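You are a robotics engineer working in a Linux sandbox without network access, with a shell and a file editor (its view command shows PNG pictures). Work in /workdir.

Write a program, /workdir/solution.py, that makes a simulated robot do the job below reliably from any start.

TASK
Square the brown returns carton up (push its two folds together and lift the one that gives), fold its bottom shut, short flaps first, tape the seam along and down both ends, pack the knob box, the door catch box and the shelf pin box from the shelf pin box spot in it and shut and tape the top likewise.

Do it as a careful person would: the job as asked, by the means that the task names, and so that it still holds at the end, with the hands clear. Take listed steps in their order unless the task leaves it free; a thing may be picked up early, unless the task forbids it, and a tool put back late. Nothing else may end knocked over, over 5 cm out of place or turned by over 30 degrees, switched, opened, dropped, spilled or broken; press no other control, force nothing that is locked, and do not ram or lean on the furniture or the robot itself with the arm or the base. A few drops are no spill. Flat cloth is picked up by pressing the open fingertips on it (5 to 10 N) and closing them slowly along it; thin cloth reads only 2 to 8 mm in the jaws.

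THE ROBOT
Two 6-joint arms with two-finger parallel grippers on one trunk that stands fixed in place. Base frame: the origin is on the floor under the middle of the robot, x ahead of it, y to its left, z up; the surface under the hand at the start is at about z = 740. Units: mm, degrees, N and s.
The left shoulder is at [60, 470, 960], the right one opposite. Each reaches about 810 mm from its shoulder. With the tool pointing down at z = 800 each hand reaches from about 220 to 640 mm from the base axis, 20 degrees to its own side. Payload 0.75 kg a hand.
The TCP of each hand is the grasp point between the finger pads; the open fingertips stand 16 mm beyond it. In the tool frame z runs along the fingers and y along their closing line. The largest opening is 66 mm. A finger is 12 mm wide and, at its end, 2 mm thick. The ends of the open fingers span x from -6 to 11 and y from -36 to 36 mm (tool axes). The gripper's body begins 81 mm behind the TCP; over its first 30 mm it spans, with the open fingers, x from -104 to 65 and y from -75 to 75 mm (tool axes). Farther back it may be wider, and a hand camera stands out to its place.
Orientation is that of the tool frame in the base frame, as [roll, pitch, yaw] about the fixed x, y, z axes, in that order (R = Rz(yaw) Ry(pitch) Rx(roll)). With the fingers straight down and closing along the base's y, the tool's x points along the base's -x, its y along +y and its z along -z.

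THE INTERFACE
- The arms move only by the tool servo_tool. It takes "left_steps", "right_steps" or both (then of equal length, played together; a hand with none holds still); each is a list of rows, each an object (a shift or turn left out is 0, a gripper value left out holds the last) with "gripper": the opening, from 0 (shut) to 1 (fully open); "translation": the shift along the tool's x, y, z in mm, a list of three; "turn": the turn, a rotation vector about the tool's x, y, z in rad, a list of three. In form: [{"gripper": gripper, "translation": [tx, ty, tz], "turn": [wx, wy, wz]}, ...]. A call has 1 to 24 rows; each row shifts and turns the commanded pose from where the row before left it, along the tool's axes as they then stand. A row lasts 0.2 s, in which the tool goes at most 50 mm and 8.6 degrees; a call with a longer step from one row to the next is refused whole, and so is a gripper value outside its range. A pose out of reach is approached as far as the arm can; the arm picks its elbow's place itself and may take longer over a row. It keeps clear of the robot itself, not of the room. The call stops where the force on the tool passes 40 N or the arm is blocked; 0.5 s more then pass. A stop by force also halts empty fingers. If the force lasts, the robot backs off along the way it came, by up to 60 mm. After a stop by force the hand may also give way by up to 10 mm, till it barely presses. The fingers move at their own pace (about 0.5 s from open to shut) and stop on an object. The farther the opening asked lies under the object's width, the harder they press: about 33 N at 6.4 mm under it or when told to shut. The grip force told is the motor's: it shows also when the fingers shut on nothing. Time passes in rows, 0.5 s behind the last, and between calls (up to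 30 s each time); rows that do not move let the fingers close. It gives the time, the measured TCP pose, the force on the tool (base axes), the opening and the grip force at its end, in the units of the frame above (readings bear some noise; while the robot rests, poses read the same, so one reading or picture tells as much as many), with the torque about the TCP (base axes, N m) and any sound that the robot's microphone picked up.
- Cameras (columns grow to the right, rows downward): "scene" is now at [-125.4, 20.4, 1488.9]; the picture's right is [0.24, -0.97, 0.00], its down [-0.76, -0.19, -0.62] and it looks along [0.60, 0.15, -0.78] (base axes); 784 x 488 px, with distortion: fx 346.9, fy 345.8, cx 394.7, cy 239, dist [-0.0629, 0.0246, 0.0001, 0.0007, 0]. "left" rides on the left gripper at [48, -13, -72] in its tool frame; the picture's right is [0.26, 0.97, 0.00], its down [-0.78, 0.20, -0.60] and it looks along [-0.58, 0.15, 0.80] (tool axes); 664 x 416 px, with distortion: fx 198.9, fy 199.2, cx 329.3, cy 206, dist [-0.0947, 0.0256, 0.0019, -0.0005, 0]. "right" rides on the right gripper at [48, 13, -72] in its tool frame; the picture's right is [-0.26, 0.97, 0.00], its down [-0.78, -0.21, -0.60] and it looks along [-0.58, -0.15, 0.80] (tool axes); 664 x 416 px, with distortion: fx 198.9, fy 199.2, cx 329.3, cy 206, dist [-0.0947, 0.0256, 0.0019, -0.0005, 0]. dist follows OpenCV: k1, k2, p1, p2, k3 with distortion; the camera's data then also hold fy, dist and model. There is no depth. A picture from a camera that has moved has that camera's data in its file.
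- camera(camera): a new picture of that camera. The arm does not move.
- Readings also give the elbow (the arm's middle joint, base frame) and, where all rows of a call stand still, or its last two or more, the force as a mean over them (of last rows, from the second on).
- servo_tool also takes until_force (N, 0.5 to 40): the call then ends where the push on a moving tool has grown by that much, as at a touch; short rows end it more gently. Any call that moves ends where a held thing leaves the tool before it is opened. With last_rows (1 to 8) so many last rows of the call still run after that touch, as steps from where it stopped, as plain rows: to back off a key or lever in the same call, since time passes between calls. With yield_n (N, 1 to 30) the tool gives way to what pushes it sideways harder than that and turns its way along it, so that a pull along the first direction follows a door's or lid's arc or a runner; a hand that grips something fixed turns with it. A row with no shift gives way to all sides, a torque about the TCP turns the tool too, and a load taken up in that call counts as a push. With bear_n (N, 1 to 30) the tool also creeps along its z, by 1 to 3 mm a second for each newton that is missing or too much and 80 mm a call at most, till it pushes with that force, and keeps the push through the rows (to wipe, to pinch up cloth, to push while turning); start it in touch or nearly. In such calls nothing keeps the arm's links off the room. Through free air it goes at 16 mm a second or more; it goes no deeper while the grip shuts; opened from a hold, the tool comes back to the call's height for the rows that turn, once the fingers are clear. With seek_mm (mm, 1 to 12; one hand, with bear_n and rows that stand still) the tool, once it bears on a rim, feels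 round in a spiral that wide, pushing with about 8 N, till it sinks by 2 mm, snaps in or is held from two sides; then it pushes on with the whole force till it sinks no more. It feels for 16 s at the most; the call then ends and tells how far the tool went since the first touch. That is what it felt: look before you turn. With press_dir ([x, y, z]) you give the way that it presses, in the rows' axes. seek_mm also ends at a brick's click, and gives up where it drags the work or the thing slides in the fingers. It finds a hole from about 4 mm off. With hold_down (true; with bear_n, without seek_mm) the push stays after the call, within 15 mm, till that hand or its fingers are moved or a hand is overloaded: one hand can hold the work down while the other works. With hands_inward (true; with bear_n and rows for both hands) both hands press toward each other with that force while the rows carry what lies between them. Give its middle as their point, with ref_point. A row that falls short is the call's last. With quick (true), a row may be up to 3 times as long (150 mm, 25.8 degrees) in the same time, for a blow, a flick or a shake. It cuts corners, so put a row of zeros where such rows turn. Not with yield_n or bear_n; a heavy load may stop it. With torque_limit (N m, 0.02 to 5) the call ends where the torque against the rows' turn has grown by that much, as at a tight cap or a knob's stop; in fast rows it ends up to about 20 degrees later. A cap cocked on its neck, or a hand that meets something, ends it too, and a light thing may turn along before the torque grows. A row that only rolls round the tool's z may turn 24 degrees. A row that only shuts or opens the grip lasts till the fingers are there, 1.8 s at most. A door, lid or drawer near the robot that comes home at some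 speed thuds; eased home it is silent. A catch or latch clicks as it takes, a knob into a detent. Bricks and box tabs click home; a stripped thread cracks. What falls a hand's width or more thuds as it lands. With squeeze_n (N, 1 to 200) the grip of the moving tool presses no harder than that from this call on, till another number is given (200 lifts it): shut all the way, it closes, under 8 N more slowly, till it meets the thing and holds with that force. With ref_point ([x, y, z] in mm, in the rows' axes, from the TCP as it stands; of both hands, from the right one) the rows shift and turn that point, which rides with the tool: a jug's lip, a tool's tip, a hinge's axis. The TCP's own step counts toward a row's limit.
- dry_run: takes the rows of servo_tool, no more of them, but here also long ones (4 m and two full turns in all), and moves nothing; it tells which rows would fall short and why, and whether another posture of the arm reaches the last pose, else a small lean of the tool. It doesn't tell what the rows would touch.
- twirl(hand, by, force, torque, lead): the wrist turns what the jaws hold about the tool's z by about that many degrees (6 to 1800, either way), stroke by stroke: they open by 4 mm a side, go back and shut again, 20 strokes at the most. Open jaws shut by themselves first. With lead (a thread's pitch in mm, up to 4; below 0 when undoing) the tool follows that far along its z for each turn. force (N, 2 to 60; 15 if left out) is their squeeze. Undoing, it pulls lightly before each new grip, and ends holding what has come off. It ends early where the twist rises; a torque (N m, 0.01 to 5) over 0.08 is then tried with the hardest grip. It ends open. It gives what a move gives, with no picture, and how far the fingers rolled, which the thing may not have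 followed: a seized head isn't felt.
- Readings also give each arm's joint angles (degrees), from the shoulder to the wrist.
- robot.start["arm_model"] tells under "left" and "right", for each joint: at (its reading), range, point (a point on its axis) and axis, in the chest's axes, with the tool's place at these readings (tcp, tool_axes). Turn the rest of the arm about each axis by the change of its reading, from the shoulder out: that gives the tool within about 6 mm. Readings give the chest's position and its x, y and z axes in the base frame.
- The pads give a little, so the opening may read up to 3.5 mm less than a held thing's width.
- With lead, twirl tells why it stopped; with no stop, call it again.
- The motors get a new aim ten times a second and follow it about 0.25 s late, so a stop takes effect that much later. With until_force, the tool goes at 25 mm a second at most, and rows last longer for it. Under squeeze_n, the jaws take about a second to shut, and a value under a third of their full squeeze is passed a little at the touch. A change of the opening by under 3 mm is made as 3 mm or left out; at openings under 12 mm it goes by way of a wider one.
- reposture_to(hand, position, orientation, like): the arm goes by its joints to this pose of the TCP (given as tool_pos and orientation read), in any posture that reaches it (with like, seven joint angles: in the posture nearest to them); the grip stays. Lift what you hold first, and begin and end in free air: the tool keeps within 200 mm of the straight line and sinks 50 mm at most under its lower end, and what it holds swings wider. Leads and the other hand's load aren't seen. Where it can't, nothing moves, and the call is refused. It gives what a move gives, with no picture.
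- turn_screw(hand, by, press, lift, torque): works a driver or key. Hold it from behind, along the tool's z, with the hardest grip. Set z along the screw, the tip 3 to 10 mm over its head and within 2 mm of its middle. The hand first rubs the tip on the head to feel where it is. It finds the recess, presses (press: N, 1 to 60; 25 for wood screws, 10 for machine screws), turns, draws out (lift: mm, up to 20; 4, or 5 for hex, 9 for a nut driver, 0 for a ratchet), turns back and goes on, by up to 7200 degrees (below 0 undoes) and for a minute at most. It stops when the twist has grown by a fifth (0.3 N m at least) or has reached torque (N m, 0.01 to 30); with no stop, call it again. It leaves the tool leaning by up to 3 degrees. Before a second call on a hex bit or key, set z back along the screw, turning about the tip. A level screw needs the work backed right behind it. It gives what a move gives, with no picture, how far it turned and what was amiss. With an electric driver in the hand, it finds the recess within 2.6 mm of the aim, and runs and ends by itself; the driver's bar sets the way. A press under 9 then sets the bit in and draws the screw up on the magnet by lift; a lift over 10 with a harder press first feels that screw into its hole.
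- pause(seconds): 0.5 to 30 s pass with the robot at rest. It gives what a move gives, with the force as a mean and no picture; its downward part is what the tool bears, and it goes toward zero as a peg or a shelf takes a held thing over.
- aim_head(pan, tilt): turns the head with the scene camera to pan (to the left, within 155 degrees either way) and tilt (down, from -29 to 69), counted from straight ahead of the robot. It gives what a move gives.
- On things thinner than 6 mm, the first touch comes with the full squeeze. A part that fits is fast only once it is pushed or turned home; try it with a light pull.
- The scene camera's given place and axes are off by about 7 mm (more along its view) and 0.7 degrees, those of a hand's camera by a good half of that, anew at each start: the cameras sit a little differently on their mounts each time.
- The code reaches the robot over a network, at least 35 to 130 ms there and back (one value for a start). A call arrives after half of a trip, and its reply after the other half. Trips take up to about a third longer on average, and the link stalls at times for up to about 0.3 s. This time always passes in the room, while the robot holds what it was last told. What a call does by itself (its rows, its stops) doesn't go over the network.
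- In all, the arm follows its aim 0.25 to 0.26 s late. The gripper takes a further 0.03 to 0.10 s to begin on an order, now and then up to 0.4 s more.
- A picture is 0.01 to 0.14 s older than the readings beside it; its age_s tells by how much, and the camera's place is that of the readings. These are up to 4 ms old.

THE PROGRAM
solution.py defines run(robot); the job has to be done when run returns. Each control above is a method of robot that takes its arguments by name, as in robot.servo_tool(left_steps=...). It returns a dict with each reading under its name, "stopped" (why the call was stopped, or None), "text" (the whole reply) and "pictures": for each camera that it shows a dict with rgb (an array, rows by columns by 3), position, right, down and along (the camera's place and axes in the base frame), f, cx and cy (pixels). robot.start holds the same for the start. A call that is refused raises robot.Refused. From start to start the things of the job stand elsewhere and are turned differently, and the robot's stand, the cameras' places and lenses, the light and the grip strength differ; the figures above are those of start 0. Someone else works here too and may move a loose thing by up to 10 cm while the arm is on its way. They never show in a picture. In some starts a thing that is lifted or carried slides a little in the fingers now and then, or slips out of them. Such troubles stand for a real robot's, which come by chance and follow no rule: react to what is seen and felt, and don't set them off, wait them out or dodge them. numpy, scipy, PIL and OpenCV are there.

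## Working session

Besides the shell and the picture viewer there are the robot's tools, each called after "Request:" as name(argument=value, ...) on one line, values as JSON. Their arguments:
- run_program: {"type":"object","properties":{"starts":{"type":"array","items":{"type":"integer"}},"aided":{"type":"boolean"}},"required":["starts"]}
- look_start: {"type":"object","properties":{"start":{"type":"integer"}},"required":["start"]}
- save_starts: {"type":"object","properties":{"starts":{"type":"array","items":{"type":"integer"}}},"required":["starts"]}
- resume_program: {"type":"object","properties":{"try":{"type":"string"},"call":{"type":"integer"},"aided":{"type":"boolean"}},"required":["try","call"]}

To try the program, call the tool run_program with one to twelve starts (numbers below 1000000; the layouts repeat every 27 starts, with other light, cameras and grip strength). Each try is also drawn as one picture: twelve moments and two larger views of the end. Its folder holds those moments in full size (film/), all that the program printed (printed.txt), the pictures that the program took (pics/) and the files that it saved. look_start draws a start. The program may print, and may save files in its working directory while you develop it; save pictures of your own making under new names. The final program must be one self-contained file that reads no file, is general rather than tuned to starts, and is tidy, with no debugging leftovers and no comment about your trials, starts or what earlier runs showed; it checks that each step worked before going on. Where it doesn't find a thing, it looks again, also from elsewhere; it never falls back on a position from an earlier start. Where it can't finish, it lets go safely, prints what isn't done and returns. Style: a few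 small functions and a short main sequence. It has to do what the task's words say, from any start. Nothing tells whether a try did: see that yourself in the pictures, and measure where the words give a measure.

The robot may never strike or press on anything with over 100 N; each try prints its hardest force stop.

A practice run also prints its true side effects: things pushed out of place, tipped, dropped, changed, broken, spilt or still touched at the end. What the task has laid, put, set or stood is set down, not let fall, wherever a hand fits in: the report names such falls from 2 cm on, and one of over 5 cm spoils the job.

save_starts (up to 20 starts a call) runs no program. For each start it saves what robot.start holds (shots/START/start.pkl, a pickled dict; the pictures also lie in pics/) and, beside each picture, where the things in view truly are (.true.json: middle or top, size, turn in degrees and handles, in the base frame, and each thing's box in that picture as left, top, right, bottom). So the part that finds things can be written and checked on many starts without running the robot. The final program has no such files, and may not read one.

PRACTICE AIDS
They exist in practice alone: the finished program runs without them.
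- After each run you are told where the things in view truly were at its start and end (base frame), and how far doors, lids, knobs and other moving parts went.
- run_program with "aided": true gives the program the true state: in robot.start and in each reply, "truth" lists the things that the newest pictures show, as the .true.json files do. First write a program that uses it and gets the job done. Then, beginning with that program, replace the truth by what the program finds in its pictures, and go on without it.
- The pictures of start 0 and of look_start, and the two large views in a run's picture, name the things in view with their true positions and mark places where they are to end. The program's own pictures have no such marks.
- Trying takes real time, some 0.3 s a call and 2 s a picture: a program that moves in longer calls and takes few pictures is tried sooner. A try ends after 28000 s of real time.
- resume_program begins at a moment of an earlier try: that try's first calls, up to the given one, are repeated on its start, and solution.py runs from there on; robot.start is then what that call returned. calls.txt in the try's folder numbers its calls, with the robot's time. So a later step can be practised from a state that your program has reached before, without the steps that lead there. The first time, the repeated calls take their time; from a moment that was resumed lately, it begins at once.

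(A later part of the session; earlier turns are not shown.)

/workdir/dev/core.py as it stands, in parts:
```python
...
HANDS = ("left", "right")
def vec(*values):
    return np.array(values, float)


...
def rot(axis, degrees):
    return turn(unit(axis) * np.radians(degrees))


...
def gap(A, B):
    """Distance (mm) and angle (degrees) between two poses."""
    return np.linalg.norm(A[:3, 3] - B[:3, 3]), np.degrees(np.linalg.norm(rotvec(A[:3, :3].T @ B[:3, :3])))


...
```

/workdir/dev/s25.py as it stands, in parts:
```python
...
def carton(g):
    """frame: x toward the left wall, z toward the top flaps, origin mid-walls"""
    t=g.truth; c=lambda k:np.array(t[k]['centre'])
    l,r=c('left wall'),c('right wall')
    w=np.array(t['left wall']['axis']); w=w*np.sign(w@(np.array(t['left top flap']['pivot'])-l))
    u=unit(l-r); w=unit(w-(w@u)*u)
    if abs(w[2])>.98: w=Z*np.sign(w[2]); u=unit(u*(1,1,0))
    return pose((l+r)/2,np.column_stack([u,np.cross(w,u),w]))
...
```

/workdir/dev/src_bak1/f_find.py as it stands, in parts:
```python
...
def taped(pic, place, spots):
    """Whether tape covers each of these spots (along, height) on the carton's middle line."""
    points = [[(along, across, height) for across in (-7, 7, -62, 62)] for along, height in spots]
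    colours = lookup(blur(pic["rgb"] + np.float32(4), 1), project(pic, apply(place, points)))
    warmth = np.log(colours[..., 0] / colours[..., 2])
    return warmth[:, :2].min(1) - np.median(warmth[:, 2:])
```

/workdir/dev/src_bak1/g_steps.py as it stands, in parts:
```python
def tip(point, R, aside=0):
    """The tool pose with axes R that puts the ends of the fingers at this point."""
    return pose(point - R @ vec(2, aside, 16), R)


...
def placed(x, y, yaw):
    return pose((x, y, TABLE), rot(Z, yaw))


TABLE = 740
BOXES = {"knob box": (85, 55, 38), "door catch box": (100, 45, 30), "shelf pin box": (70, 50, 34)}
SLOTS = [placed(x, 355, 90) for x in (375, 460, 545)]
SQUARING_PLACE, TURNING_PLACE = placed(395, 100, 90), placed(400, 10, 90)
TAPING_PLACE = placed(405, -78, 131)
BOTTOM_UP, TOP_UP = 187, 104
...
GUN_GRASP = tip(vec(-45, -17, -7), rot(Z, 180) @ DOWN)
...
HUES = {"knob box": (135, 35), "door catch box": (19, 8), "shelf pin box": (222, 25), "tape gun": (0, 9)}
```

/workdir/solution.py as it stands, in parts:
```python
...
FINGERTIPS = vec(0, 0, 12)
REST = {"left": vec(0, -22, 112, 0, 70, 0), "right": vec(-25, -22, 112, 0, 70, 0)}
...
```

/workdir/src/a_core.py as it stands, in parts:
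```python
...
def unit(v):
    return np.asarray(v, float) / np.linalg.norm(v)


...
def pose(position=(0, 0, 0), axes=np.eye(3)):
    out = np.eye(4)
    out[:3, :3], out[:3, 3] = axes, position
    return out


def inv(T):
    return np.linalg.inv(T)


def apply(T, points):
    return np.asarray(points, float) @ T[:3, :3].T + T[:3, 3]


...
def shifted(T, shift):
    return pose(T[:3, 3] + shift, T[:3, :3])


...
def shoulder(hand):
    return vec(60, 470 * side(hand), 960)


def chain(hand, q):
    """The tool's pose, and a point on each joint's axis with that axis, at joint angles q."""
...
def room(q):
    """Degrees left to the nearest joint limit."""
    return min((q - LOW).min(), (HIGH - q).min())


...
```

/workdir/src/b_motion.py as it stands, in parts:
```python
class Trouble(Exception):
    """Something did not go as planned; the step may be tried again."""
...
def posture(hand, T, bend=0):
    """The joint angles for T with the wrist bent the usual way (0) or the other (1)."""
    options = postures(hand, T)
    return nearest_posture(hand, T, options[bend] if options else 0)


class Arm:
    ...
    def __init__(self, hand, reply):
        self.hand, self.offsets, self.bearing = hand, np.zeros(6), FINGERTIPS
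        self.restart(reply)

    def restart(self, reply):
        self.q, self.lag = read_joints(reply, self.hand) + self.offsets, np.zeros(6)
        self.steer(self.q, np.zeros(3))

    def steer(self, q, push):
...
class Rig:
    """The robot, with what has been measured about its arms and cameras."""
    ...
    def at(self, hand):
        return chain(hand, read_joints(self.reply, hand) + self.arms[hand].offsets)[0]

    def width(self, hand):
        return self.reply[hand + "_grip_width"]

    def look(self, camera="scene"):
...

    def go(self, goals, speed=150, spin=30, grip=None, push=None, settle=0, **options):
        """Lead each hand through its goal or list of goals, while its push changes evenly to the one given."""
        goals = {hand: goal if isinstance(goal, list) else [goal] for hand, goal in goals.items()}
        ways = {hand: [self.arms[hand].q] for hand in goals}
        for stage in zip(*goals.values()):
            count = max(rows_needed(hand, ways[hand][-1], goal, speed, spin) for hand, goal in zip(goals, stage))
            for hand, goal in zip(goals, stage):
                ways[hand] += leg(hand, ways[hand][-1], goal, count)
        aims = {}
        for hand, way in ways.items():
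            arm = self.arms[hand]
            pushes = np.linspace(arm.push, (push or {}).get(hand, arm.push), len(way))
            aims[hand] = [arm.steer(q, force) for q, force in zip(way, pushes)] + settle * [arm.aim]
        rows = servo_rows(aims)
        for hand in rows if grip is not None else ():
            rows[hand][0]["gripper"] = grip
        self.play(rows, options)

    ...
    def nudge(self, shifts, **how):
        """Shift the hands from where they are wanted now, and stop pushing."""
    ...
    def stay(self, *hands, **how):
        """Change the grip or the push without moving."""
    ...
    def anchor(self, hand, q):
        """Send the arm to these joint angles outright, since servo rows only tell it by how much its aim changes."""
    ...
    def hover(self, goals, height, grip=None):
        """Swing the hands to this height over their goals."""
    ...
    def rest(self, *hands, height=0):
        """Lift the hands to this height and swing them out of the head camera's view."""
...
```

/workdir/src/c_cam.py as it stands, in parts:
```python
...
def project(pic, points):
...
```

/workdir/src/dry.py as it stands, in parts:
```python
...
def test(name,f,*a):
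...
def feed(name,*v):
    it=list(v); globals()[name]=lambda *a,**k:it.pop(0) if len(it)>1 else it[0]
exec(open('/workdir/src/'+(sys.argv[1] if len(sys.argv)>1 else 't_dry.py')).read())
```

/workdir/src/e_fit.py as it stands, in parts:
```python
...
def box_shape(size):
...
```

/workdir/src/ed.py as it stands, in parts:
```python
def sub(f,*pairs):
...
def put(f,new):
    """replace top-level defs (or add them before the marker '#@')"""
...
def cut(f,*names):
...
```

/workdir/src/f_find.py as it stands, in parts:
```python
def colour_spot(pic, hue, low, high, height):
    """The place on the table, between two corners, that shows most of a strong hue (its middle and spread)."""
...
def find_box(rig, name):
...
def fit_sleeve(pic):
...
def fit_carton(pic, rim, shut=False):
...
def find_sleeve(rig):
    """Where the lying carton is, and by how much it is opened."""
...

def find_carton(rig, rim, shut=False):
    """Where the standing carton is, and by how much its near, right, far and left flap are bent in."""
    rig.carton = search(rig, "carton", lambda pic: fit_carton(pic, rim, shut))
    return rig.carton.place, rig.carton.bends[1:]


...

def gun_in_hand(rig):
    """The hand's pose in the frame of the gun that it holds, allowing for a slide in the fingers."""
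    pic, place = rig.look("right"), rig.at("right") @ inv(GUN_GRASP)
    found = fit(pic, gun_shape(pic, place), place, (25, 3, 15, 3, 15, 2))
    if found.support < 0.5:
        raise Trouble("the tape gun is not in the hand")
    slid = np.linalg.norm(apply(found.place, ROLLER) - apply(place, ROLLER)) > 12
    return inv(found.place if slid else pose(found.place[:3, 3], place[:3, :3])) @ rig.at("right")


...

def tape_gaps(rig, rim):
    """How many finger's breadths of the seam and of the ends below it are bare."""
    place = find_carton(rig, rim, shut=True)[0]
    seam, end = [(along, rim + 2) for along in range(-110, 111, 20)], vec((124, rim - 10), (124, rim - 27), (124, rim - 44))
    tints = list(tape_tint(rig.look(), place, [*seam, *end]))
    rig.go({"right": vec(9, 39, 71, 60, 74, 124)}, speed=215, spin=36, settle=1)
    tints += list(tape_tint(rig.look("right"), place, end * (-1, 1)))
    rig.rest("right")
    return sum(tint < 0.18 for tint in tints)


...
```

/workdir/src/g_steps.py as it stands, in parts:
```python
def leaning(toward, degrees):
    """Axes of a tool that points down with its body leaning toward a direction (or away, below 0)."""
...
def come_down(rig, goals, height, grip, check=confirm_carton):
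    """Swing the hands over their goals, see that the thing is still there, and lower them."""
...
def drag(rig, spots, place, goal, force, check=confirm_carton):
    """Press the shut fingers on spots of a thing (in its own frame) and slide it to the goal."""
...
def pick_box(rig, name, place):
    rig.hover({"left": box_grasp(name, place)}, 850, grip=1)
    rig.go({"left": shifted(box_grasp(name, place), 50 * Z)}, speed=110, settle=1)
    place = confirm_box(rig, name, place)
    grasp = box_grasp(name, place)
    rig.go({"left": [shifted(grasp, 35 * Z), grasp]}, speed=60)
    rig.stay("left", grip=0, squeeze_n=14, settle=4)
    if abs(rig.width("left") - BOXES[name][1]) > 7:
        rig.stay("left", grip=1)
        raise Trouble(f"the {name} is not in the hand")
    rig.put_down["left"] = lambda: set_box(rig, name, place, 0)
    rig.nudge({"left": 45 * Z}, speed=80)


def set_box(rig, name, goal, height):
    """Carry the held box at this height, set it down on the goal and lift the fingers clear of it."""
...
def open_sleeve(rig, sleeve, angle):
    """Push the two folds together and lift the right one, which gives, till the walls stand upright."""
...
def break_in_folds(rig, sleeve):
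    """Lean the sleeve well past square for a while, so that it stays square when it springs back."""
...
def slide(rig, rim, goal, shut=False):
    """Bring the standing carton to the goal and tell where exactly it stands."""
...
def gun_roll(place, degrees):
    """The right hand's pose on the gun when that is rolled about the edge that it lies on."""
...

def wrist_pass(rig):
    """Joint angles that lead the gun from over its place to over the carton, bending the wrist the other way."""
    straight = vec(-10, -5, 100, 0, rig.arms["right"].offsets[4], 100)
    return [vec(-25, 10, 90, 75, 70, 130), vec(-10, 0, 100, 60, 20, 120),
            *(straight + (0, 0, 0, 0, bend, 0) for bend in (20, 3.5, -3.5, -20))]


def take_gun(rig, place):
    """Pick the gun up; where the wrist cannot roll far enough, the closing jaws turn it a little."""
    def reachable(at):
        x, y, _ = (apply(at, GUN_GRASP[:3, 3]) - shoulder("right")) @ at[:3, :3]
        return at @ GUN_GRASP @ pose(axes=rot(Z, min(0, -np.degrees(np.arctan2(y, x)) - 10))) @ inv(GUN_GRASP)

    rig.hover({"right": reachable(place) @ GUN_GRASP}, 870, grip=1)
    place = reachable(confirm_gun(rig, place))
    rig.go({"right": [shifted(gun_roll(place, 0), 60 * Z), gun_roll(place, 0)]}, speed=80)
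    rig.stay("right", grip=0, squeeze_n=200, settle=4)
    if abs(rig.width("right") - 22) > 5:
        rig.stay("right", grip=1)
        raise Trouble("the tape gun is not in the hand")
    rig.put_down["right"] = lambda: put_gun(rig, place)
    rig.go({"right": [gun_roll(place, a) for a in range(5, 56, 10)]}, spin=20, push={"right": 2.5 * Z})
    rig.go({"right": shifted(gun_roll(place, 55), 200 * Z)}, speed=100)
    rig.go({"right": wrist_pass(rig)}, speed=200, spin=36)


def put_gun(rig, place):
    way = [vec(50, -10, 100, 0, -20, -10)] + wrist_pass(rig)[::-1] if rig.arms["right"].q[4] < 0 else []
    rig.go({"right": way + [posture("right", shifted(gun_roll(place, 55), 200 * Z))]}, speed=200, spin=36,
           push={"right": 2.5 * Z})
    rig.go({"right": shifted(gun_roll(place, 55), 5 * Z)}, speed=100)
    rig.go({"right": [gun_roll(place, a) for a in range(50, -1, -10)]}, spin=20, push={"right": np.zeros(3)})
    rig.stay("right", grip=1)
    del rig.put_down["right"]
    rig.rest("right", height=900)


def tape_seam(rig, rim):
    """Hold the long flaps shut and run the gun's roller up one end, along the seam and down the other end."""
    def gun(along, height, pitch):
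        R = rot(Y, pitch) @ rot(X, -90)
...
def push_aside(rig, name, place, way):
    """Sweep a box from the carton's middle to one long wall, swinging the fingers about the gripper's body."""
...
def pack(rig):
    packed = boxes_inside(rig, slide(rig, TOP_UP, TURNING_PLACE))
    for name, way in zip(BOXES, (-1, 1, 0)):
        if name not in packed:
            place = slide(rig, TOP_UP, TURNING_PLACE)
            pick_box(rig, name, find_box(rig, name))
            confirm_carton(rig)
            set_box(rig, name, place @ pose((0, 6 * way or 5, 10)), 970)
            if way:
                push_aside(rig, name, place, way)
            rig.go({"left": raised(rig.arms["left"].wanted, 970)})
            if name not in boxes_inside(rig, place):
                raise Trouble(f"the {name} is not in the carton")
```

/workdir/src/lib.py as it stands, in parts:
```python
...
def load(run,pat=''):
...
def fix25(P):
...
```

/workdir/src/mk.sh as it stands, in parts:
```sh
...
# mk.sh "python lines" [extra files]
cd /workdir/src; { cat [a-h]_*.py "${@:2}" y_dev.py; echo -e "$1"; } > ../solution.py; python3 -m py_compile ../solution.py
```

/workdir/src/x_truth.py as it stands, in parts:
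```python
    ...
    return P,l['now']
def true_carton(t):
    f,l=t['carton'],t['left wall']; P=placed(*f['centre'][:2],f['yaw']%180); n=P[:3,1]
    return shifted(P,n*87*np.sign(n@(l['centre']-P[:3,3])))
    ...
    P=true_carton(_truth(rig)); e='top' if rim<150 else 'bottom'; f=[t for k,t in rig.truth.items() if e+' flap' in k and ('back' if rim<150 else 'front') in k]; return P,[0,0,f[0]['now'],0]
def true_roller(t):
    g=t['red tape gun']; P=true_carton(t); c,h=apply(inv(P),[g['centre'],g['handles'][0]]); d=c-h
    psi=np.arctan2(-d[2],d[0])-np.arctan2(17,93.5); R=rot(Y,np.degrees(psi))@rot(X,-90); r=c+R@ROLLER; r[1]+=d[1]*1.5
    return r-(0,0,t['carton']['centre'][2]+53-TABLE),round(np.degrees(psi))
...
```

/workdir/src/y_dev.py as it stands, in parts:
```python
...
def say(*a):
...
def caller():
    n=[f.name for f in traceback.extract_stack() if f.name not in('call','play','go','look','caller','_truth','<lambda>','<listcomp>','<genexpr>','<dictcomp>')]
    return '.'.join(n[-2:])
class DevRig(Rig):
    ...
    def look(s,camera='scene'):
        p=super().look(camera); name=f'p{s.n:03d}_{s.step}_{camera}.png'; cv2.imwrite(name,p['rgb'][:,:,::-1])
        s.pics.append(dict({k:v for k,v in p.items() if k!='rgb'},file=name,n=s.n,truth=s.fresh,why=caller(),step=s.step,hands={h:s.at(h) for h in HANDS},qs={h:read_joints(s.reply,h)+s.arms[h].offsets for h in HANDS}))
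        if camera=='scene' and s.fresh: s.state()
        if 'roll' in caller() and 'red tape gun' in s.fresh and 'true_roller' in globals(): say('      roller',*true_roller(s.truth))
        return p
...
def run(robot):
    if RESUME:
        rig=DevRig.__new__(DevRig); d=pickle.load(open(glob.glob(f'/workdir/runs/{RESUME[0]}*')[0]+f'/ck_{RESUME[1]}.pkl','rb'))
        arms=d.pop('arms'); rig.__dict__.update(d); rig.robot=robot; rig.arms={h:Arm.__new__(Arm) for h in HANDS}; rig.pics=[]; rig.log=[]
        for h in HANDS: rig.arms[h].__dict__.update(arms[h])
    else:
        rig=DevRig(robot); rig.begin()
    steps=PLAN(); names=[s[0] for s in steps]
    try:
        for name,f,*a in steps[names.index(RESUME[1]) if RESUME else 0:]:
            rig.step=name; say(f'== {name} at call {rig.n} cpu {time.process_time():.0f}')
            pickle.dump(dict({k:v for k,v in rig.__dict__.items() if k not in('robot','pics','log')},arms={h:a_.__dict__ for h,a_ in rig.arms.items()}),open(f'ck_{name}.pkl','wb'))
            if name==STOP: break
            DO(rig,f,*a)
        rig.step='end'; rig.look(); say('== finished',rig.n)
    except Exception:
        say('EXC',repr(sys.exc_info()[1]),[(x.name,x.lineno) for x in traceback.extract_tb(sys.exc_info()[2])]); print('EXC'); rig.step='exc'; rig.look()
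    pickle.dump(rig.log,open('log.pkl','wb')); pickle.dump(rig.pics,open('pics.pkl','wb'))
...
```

```bash
cd /workdir/src; cat > /tmp/e.py <<'E'
from ed import *
cut('f_find.py','boxes_inside','tape_gaps')
put('g_steps.py','''
def pack(rig, name):
    """Lower a box through the carton's middle, and sweep the first two aside to make room for the next."""
    place, way = slide(rig, TOP_UP, TURNING_PLACE), dict(zip(BOXES, (-1, 1, 0)))[name]
    pick_box(rig, name, find_box(rig, name))
    confirm_carton(rig)
    set_box(rig, name, place @ pose((0, 6 * way or 5, 10)), 970)
    if way:
        push_aside(rig, name, place, way)
    rig.rest("left", height=970)


def clear_table(rig):
    """Line the boxes up at the table's left end, to make room for the carton."""
    for _ in range(6):
        places = {name: find_box(rig, name) for name in BOXES}
        astray = [name for name in BOXES if not is_parked(places[name])]
        if not astray:
            return
        name = min(astray, key=lambda name: np.linalg.norm(places[name][:3, 3] - shoulder("left")))
        place = places.pop(name)
        far = (place[:3, 3] - shoulder("left")) * (1, 1, 0)
        if np.linalg.norm(far) > 550:
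            drag(rig, {"left": (0, 0, BOXES[name][2])}, place, shifted(place, 500 * unit(far) - far), 4,
                 lambda rig: confirm_box(rig, name, place))
        else:
            pick_box(rig, name, place)
            set_box(rig, name, max(SLOTS, key=lambda slot: min(gap(slot, other)[0] for other in places.values())), 0)
            rig.rest("left", height=850)


def is_parked(place):
    return min(gap(place, slot)[0] for slot in SLOTS) < 20


def square_up(rig):
    sleeve, angle = find_sleeve(rig)
    for _ in range(4):
        if angle < 12 and np.any(np.greater(gap(sleeve, SQUARING_PLACE), (25, 5))):
            drag(rig, {"left": (95, 40, 6), "right": (-230, 0, 13)}, sleeve, SQUARING_PLACE, 6)
            sleeve, angle = find_sleeve(rig)
    break_in_folds(rig, open_sleeve(rig, sleeve, min(angle, 85)))
''')
sub('g_steps.py','45 * Z}, speed=80','48 * Z}, speed=80')
open('h_main.py','w').write('''

def is_surveyed(rig):
    return rig.agreement > 0.3


def is_clear(rig):
    return all(is_parked(find_box(rig, name)) for name in BOXES)


def is_square(rig):
    return find_sleeve(rig)[1] > 80


def is_standing(rig):
    pic = rig.look()
    return fit_carton(pic, BOTTOM_UP).score > fit_sleeve(pic).score


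def short_flaps_are_in(rig, rim):
    return min(find_carton(rig, rim)[1][1::2]) > 30


def long_flaps_are_in(rig, rim):
    return min(find_carton(rig, rim)[1][::2]) > 35


def is_taped(rig, rim):
    """Whether tape runs along the whole seam and down the near end and, as the right hand sees it, the far end."""
    place = find_carton(rig, rim, shut=True)[0]
    seam, end = [(along, rim + 2) for along in range(-110, 111, 20)], vec((124, rim - 10), (124, rim - 27))
    tints = list(tape_tint(rig.look(), place, [*seam, *end]))
    rig.go({"right": vec(9, 39, 71, 60, 74, 124)}, speed=215, spin=36, settle=1)
    tints += list(tape_tint(rig.look("right"), place, end * (-1, 1)))
    rig.rest("right")
    return min(tints) > 0.18


def is_top_up(rig):
    pic = rig.look()
    return fit_carton(pic, TOP_UP).score > fit_carton(pic, BOTTOM_UP, shut=True).score


def is_splayed(rig):
    return max(find_carton(rig, TOP_UP)[1][::2]) < -12


def is_packed(rig, name):
    """Whether the left hand's camera sees the box in the carton."""
    place = rig.carton.place
    rig.hover({"left": place @ tip(vec(30, 0, 0), leaning(-X, -35))}, 985, grip=1)
    pic = rig.look("left")
    rig.rest("left")
    spot = colour_spot(pic, HUES[name], place[:2, 3] - (80, 100), place[:2, 3] + (80, 100), TABLE + 40)
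    return fit(pic, box_shape(BOXES[name]), pose(spot - 30 * Z), (55, 55, 4, 0, 0, 200), tries=5000).support > 0.7


STEPS = [
    ("measure the arms and cameras", survey, is_surveyed),
    ("make room on the table", clear_table, is_clear),
    ("square the carton up", square_up, is_square),
    ("stand it bottom up", stand_up, is_standing),
    ("fold the short bottom flaps", fold_short_flaps, short_flaps_are_in, BOTTOM_UP),
    ("fold the long bottom flaps", fold_long_flaps, long_flaps_are_in, BOTTOM_UP),
    ("tape the bottom", tape_seam, is_taped, BOTTOM_UP),
    ("turn it top up", turn_top_up, is_top_up),
    ("spread the long top flaps", splay_flaps, is_splayed),
    *((f"pack the {name}", pack, is_packed, name) for name in BOXES),
    ("fold the short top flaps", fold_short_flaps, short_flaps_are_in, TOP_UP),
    ("fold the long top flaps", fold_long_flaps, long_flaps_are_in, TOP_UP),
    ("tape the top", tape_seam, is_taped, TOP_UP),
]


def recover(rig, hand):
    """Put down what the hand carries, or let go of what it pinches, and bring it to rest."""
    arm = rig.arms[hand]
    arm.restart(rig.reply)
    if hand in rig.put_down and rig.width(hand) > 15:
        rig.nudge({hand: np.clip(1090 - arm.wanted[2, 3], 0, 220 if hand == "left" else 120) * Z}, speed=80)
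        rig.anchor(hand, arm.q)
        rig.put_down[hand]()
    elif 1.5 < rig.width(hand) < 15:
        rig.stay(hand, grip=0.6)
    rig.put_down.pop(hand, None)
    with suppress(Trouble):
        while arm.wanted[2, 3] < 980:
            rig.nudge({hand: 60 * Z})
    rig.anchor(hand, REST[hand])


def attempt(rig, what, step, check, *arguments):
    """Carry a step out, several times if need be, and tell whether it has worked."""
    for _ in range(4):
        try:
            step(rig, *arguments)
        except Trouble as trouble:
            print(f"{what}: {trouble}")
            for hand in HANDS:
                with suppress(Trouble):
                    recover(rig, hand)
        with suppress(Trouble):
            if not rig.put_down and check(rig, *arguments):
                return True
    return False


def run(robot):
    rig = Rig(robot)
    for number, step in enumerate(STEPS):
        if not attempt(rig, *step):
            print("Not done:", "; ".join(what for what, *_ in STEPS[number:]))
            return
    print("The carton is packed and taped.")
''')
sub('b_motion.py','''self.hand, self.offsets, self.bearing = hand, np.zeros(6), FINGERTIPS''','self.hand, self.offsets = hand, np.zeros(6)','''np.zeros(6)
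        self.steer(''','''np.zeros(6)
        self.bearing = FINGERTIPS  # the point of the tool that pushes
        self.steer(''')
s=open('y_dev.py').read()
s=s[:s.index('def DO(')]+'''class Abort(Exception): pass
LIMIT=2
def DO(rig,what,step,check,*a):
    n=[0]
    def st(*a):
        n[0]+=1
        if n[0]>LIMIT: raise Abort(what)
        try: step(*a)
        except Trouble as e: say('TROUBLE',rig.n,str(e)[:200],[x.name for x in traceback.extract_tb(e.__traceback__)][1:]); raise
    def ck(*a):
        try: r=check(*a)
        except Trouble as e: say('TROUBLE in check',e); r=False
        say('CHECK',rig.step,r); return r or check.__name__ in LAX
    if not attempt(rig,what,st,ck,*a): raise Abort(what)
LAX=()
NAMES='survey clear square stand short1 long1 tape1 flip splay pack1 pack2 pack3 short2 long2 tape2'.split()
def PLAN(): return [(n,*s) for n,s in zip(NAMES,STEPS)]
_fit,_tint=fit,tape_tint
def fit(pic,shape,guess,slack,bends=(),tries=1500):
    f=_fit(pic,shape,guess,slack,bends,tries)
    say('   fit',caller(),f.place[:3,3].round().astype(int),'%.1f'%np.degrees(np.arctan2(f.place[1,0],f.place[0,0])),f.bends.round().astype(int),'d%.0f/%.0f'%gap(guess,f.place),'s%.0f q%.2f'%f[3:])
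    pic['dev'].setdefault('fits',[]).append((guess,slack,bends,tries,f[1:])); return f
def tape_tint(*a):
    r=_tint(*a); say('   tint',(100*r).astype(int)); return r
def print(*a): say('PRINT',*a)
'''
open('y_dev.py','w').write(s)
sub('y_dev.py',"'_truth',","'_truth','fit','locate','search',","        if camera=='scene' and s.fresh","        p['dev']=s.pics[-1]\n        if camera=='scene' and s.fresh",
"k not in('robot','pics','log')}","k not in('robot','pics','log','carton')}"," print('EXC');","","rig.pics=[]; rig.log=[]\n","rig.pics=[]; rig.log=[]; rig.carton=None\n")
s=open('x_truth.py').read()
open('x_log.py','w').write('\n\n'+s[s.index('def true_carton'):s.index('def find_carton')]+s[s.index('def true_roller'):s.index('def gun_in_hand')])
open('t_dry.py','w').write('''
def confirm_carton(rig): return rig.carton.place
come_down.__defaults__=drag.__defaults__=(confirm_carton,)
confirm_box=lambda r,n,p:p
confirm_gun=lambda r,p:p
rig.carton=Sighting(0,TAPING_PLACE,0,0,0); feed('has_buckled',False,True)
test('rest',lambda r:r.rest(*HANDS))
for P in (placed(285,78,5),placed(406,102,98),placed(500,160,-30)):
    test('box',pick_box,'shelf pin box',P); test('box',set_box,'shelf pin box',SLOTS[2],0); rig.rest('left',height=850)
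P=placed(648,104,0); test('dragbox',drag,{'left':(0,0,34)},P,placed(490,200,0),4)
for P in (placed(410,-105,90),placed(486,-183,63),placed(510,-126,89),placed(378,-119,105),placed(488,-57,106)):
    test('drag',drag,{"left": (95, 40, 6), "right": (-230, 0, 13)},P,SQUARING_PLACE,6)
feed('find_sleeve',(SQUARING_PLACE,2),(placed(395,15,90),92)); test('square',square_up); test('stand',stand_up)
for x,y,a in (428,-511,-14),(457,-574,-12),(512,-497,33),(432,-512,40),(590,-600,0),(350,-450,0):
    test('gun',take_gun,pose((x,y,769),rot(Z,a))); rig.put_down and test('  put',lambda r:r.put_down['right']())
feed('find_gun',pose((420,-550,769),rot(Z,10))); feed('gun_in_hand',GUN_GRASP)
for rim in BOTTOM_UP,TOP_UP:
    P=TURNING_PLACE; feed('find_carton',(P,[-30*(rim<150),0,0,0])); test('short',fold_short_flaps,rim)
    feed('find_carton',(P,[-30*(rim<150),0,0,0]),(TAPING_PLACE,[0,0,0,0])); test('slide',slide,rim,TAPING_PLACE); test('long',fold_long_flaps,rim); test('tape',tape_seam,rim)
feed('find_carton',(TAPING_PLACE,[0,0,0,0]),(TURNING_PLACE,[0,0,0,0])); test('slide',slide,BOTTOM_UP,TURNING_PLACE,1); test('flip',turn_top_up); feed('find_carton',(TURNING_PLACE,[0,0,0,0])); test('splay',splay_flaps); feed('find_box',*SLOTS)
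for n in BOXES: test('pack',pack,n)
test('look',lambda r:r.hover({"left": TURNING_PLACE @ tip(vec(30, 0, 0), leaning(-X, -35))}, 985)); print((rig.at('left')@rig.mounts['left'])[:3,2:].T)
''')
E
./py /tmp/e.py && ./mk.sh "del print" && ./dry.py
```

```text
rest c1: 
box c5: 
box c5: 
box c5: 
box c5: 
box c5: 
box c5: 
dragbox c6: load 10.8 (l drag) 
drag c6: 
drag c6: load 11.0 (l drag) room 8.9 (l drag) low 763.7 (l drag) 
drag c6: load 10.2 (l drag) 
drag c6: 
drag c6: leaflet 621.4 (r hover) 
square c29: low 757.6 (l open_sleeve) 
stand c9: low 759.7 (l come_down) 
gun c7: room 5.0 (r hover) q5 3.5 (r take_gun) 
  put c8: room 5.0 (r put_gun) q5 3.5 (r put_gun) 
gun c7: room 5.0 (r hover) q5 3.5 (r take_gun) 
  put c8: room 5.0 (r put_gun) q5 3.5 (r put_gun) 
  TROUBLE the right hand cannot reach [ 509. -579.  799.] ['test', 'take_gun', 'go', 'leg', 'nearest_posture']
gun c3: jump 138.0 (r test) 
  TROUBLE the right hand cannot reach [ 509. -579.  999.] ['test', '<lambda>', '<lambda>', 'put_gun', 'posture', 'nearest_posture']
  put c0: 
  TROUBLE the right hand cannot reach [ 439. -594.  944.] ['test', 'take_gun', 'go', 'leg', 'nearest_posture']
gun c4: room 11.6 (r take_gun) jump 110.9 (r test) 
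  TROUBLE the right hand cannot reach [ 439. -594.  999.] ['test', '<lambda>', '<lambda>', 'put_gun', 'posture', 'nearest_posture']
  put c0: 
  TROUBLE the right hand cannot reach [ 543. -660.  799.] ['test', 'take_gun', 'go', 'leg', 'nearest_posture']
gun c3: room 11.9 (r hover) jump 163.1 (r test) 
  TROUBLE the right hand cannot reach [ 543. -667.  999.] ['test', '<lambda>', '<lambda>', 'put_gun', 'posture', 'nearest_posture']
  put c0: 
gun c7: room 5.0 (r hover) q5 3.5 (r take_gun) 
  put c7: room 5.0 (r put_gun) q5 3.5 (r put_gun) 
short c7: 
slide c8: 
long c7: load 10.3 (l hover) 
tape c48: load 10.3 (l nudge) room 9.6 (r take_gun) q5 3.5 (r take_gun) leaflet 627.1 (r roll) 
short c7: 
slide c9: jump 17.6 (r tow) 
long c7: load 10.4 (l come_down) 
tape c48: load 10.4 (l tape_seam) room 9.6 (r take_gun) q5 3.5 (r take_gun) leaflet 627.1 (r roll) platf 829.5 (r roll) 
slide c6: 
flip c10: low 748.8 (r turn_over) 
splay c7: load 11.0 (l bend_flaps) room 11.6 (l bend_flaps) 
pack c13: load 10.1 (l push_aside) 
pack c13: load 10.1 (l push_aside) 
pack c11: 
look c1: 
[[   0.2   -0.9   -0.3]
 [ 387.7  128.6 1017.5]]
```

```bash
cd /workdir/src; cat > /tmp/s.py <<'E'
from lib import *
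from scipy.optimize import minimize
p=fix25(load('047','p251'))[0]
def ld(h,q):
    T,P,A=chain(h,q); m=.79*.75*(P[2]-P[0])+.74*(.38*P[2]+.62*P[4]-P[0])+.96*(P[4]+125*T[:3,2]-P[0]); return 9.81e-3*A[1]@np.cross(m,-Z)
C=apply(TURNING_PLACE,[(x,y,45) for x in(-70,70) for y in(-85,85)])
def cost(q):
    T=chain('left',q)[0]; p['pose']=T@p['mount']; uv=project(p,C)
    return np.sum(((p['pose'][:3,3]-(400,45,1030))/(5,20,25))**2)+np.sum(np.maximum(uv[:,1]-170,0)**2+np.maximum(45-uv[:,1],0)**2)/100+((uv[:,0].mean()-330)/60)**2+max(0,20-room(q))**2+max(0,975-T[2,3])**2/50+max(0,ld('left',q)-9)**2*5+max(0,25-q[4])**2
R=[minimize(cost,vec(-50,0,100,a,50,b),method='BFGS') for a in(-60,0,60) for b in(-130,-60,60,130)]
for r in sorted(R,key=lambda r:r.fun)[:8]: cost(r.x); print(round(r.fun,1),r.x.round(),p['pose'][:3,3].round(),chain('left',r.x)[0][:3,3].round(),project(p,C).round().ravel(),round(ld('left',r.x),1))
E
./py /tmp/s.py
```

```text
1.3 [ 45.  26.  71.  12.  71. 118.] [ 400.   44. 1057.] [401.  70. 973.] [259.  45. 402.  45. 268. 162. 393. 162.] 8.6
1.3 [ 45.  26.  71.  12.  71. 118.] [ 400.   44. 1057.] [401.  70. 973.] [259.  45. 402.  45. 268. 162. 393. 162.] 8.6
1.3 [ 45.  26.  71.  12.  71. 118.] [ 400.   44. 1057.] [401.  70. 973.] [259.  45. 402.  45. 268. 162. 393. 162.] 8.6
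1.3 [ 45.  26.  71.  12.  71. 118.] [ 400.   44. 1057.] [401.  70. 973.] [259.  45. 402.  45. 268. 162. 393. 162.] 8.6
3.6 [  57.   27.   66.   -7.   76. -137.] [ 400.   46. 1065.] [366.  40. 984.] [395.  41. 384. 175. 278.  39. 290. 179.] 8.7
3.6 [  57.   27.   66.   -7.   76. -137.] [ 400.   46. 1065.] [366.  40. 984.] [395.  41. 384. 175. 278.  39. 290. 179.] 8.7
5.6 [ 54.  39.  49.  -6.  83. -52.] [ 399.   78. 1043.] [410.  23. 974.] [356. 158. 239. 172. 363.  42. 197.  50.] 9.6
5.6 [ 54.  39.  49.  -6.  83. -52.] [ 399.   78. 1043.] [410.  23. 974.] [356. 158. 239. 172. 363.  42. 197.  50.] 9.6
```

```bash
cd /workdir/src; cat > /tmp/e.py <<'E'
from ed import *
put('g_steps.py','''
def wrist_pass(rig):
    """Joint angles that lead the gun from over its place to over the carton, bending the wrist the other way."""
    straight = vec(-10, -5, 100, 0, rig.arms["right"].offsets[4], 100)
    return [vec(-25, 10, 90, 75, 70, 130), vec(-10, 0, 100, 60, 20, 120),
            *(straight + (0, 0, 0, 0, bend, 0) for bend in (20, 3.5, -3.5, -20))]


def handy(place, most, reach):
    """The gun's place, turned about its grasp to between 10 and most degrees off the arm and drawn within reach."""
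    grasp = place @ GUN_GRASP
    away = (grasp[:3, 3] - shoulder("right")) * (1, 1, 0)
    angle = -np.degrees(np.arctan2(away @ place[:3, 1], away @ place[:3, 0]))
    grasp = shifted(grasp, min(0, reach - np.linalg.norm(away)) * unit(away))
    return grasp @ pose(axes=rot(Z, angle - np.clip(angle, 10, most))) @ inv(GUN_GRASP)


def take_gun(rig, place):
    """Grip the gun, slide it to where the arm can lift it, and roll it up so that it does not twist in the jaws."""
    rig.hover({"right": handy(place, 180, 999) @ GUN_GRASP}, 870, grip=1)
    place = handy(confirm_gun(rig, place), 180, 999)
    rig.go({"right": [shifted(gun_roll(place, 0), 60 * Z), gun_roll(place, 0)]}, speed=80)
    rig.stay("right", grip=0, squeeze_n=200, settle=4)
    if abs(rig.width("right") - 22) > 5:
        rig.stay("right", grip=1)
        raise Trouble("the tape gun is not in the hand")
    rig.put_down["right"] = lambda: put_gun(rig, place)
    rolls = [gun_roll(handy(place, 26, 335), a) for a in range(0, 56, 11)]
    rig.go({"right": rolls}, speed=80, spin=20, push={"right": 2.5 * Z})
    rig.go({"right": shifted(rolls[-1], 200 * Z)}, speed=100)
    rig.go({"right": wrist_pass(rig)}, speed=200, spin=36)


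def put_gun(rig, place):
    rolls = [gun_roll(handy(place, 26, 335), a) for a in range(55, -1, -11)]
    way = [vec(50, -10, 100, 0, -20, -10)] + wrist_pass(rig)[::-1] if rig.arms["right"].q[4] < 0 else []
    rig.go({"right": way + [posture("right", shifted(rolls[0], 200 * Z))]}, speed=200, spin=36, push={"right": 2.5 * Z})
    rig.go({"right": shifted(rolls[0], 5 * Z)}, speed=100)
    rig.go({"right": rolls[1:] + [gun_roll(place, 0)]}, speed=80, spin=20, push={"right": np.zeros(3)})
    rig.stay("right", grip=1)
    del rig.put_down["right"]
    rig.rest("right", height=900)
''')
sub('h_main.py','''rig.hover({"left": place @ tip(vec(30, 0, 0), leaning(-X, -35))}, 985, grip=1)
    pic = rig.look("left")
    rig.rest("left")
''','''pic = rig.look_from("left", OVER_CARTON)
''','''    rig.go({"right": vec(9, 39, 71, 60, 74, 124)}, speed=215, spin=36, settle=1)
    tints += list(tape_tint(rig.look("right"), place, end * (-1, 1)))
    rig.rest("right")
''','''    tints += list(tape_tint(rig.look_from("right", BEYOND_CARTON), place, end * (-1, 1)))
''')
sub('b_motion.py','''    def go(self''','''    def look_from(self, hand, q):
        """Take a picture with a hand's camera at these joint angles, and come back to rest."""
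        self.go({hand: q}, speed=215, spin=36, grip=1, settle=1)
        pic = self.look(hand)
        self.rest(hand)
        return pic

    def go(self''')
sub('a_core.py','''70, 0)}
''','''70, 0)}
OVER_CARTON, BEYOND_CARTON = vec(45, 26, 71, 12, 71, 118), vec(9, 39, 71, 60, 74, 124)
''')
E
./py /tmp/e.py && ./mk.sh "del print" && ./dry.py | sed -n 16,30p; cat > /tmp/s.py <<'E'
from lib import *
p=fix25(load('047','p161'))[0]; T=chain('right',BEYOND_CARTON)[0]; p['pose']=T@p['mount']; print(T[:3,2:].T,p['pose'][:3,3],apply(inv(TAPING_PLACE),p['pose'][:3,3]))
for rim in 187,104: print(project(p,apply(TAPING_PLACE,[(-124,a,rim-d) for d in (10,60) for a in(-62,0,62)])).round().ravel())
print([chain('right',q)[0][:3,3].round() for q in np.linspace(REST['right'],BEYOND_CARTON,5)])
E
./py /tmp/s.py; ./mk.sh "FILM={'roll':24}; LAX=('is_taped','is_packed','short_flaps_are_in','is_splayed')" x_log.py
```

```text
gun c7: room 5.0 (r hover) q5 3.5 (r take_gun) 
  put c8: room 5.0 (r put_gun) q5 3.5 (r put_gun) 
gun c7: room 5.0 (r hover) q5 3.5 (r take_gun) 
  put c8: room 5.0 (r put_gun) q5 3.5 (r put_gun) 
gun c7: room 10.8 (r take_gun) q5 3.5 (r take_gun) 
  put c7: room 10.8 (r put_gun) q5 3.5 (r put_gun) 
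gun c7: room 10.8 (r take_gun) q5 3.5 (r take_gun) 
  put c7: room 10.8 (r put_gun) q5 3.5 (r put_gun) 
gun c8: room 11.9 (r hover) q5 3.5 (r take_gun) 
  put c9: room 11.9 (r put_gun) q5 3.5 (r put_gun) 
gun c7: room 5.0 (r hover) q5 3.5 (r take_gun) 
  put c7: room 5.0 (r put_gun) q5 3.5 (r put_gun) 
short c7: 
slide c8: 
long c7: load 10.3 (l hover) 
[[  -0.04    0.84   -0.55]
 [ 563.24 -221.98  944.07]] [ 609.94 -267.   1001.88] [-277.09  -30.67  261.88]
[286. 149. 283. 221. 281. 288. 330. 157. 326. 218. 323. 275.]
[352. 162. 348. 216. 344. 268. 377. 167. 374. 215. 370. 260.]
[array([ 342., -601., 1073.]), array([ 430., -529., 1051.]), array([ 500., -436., 1023.]), array([ 545., -331.,  987.]), array([ 563., -222.,  944.])]
```

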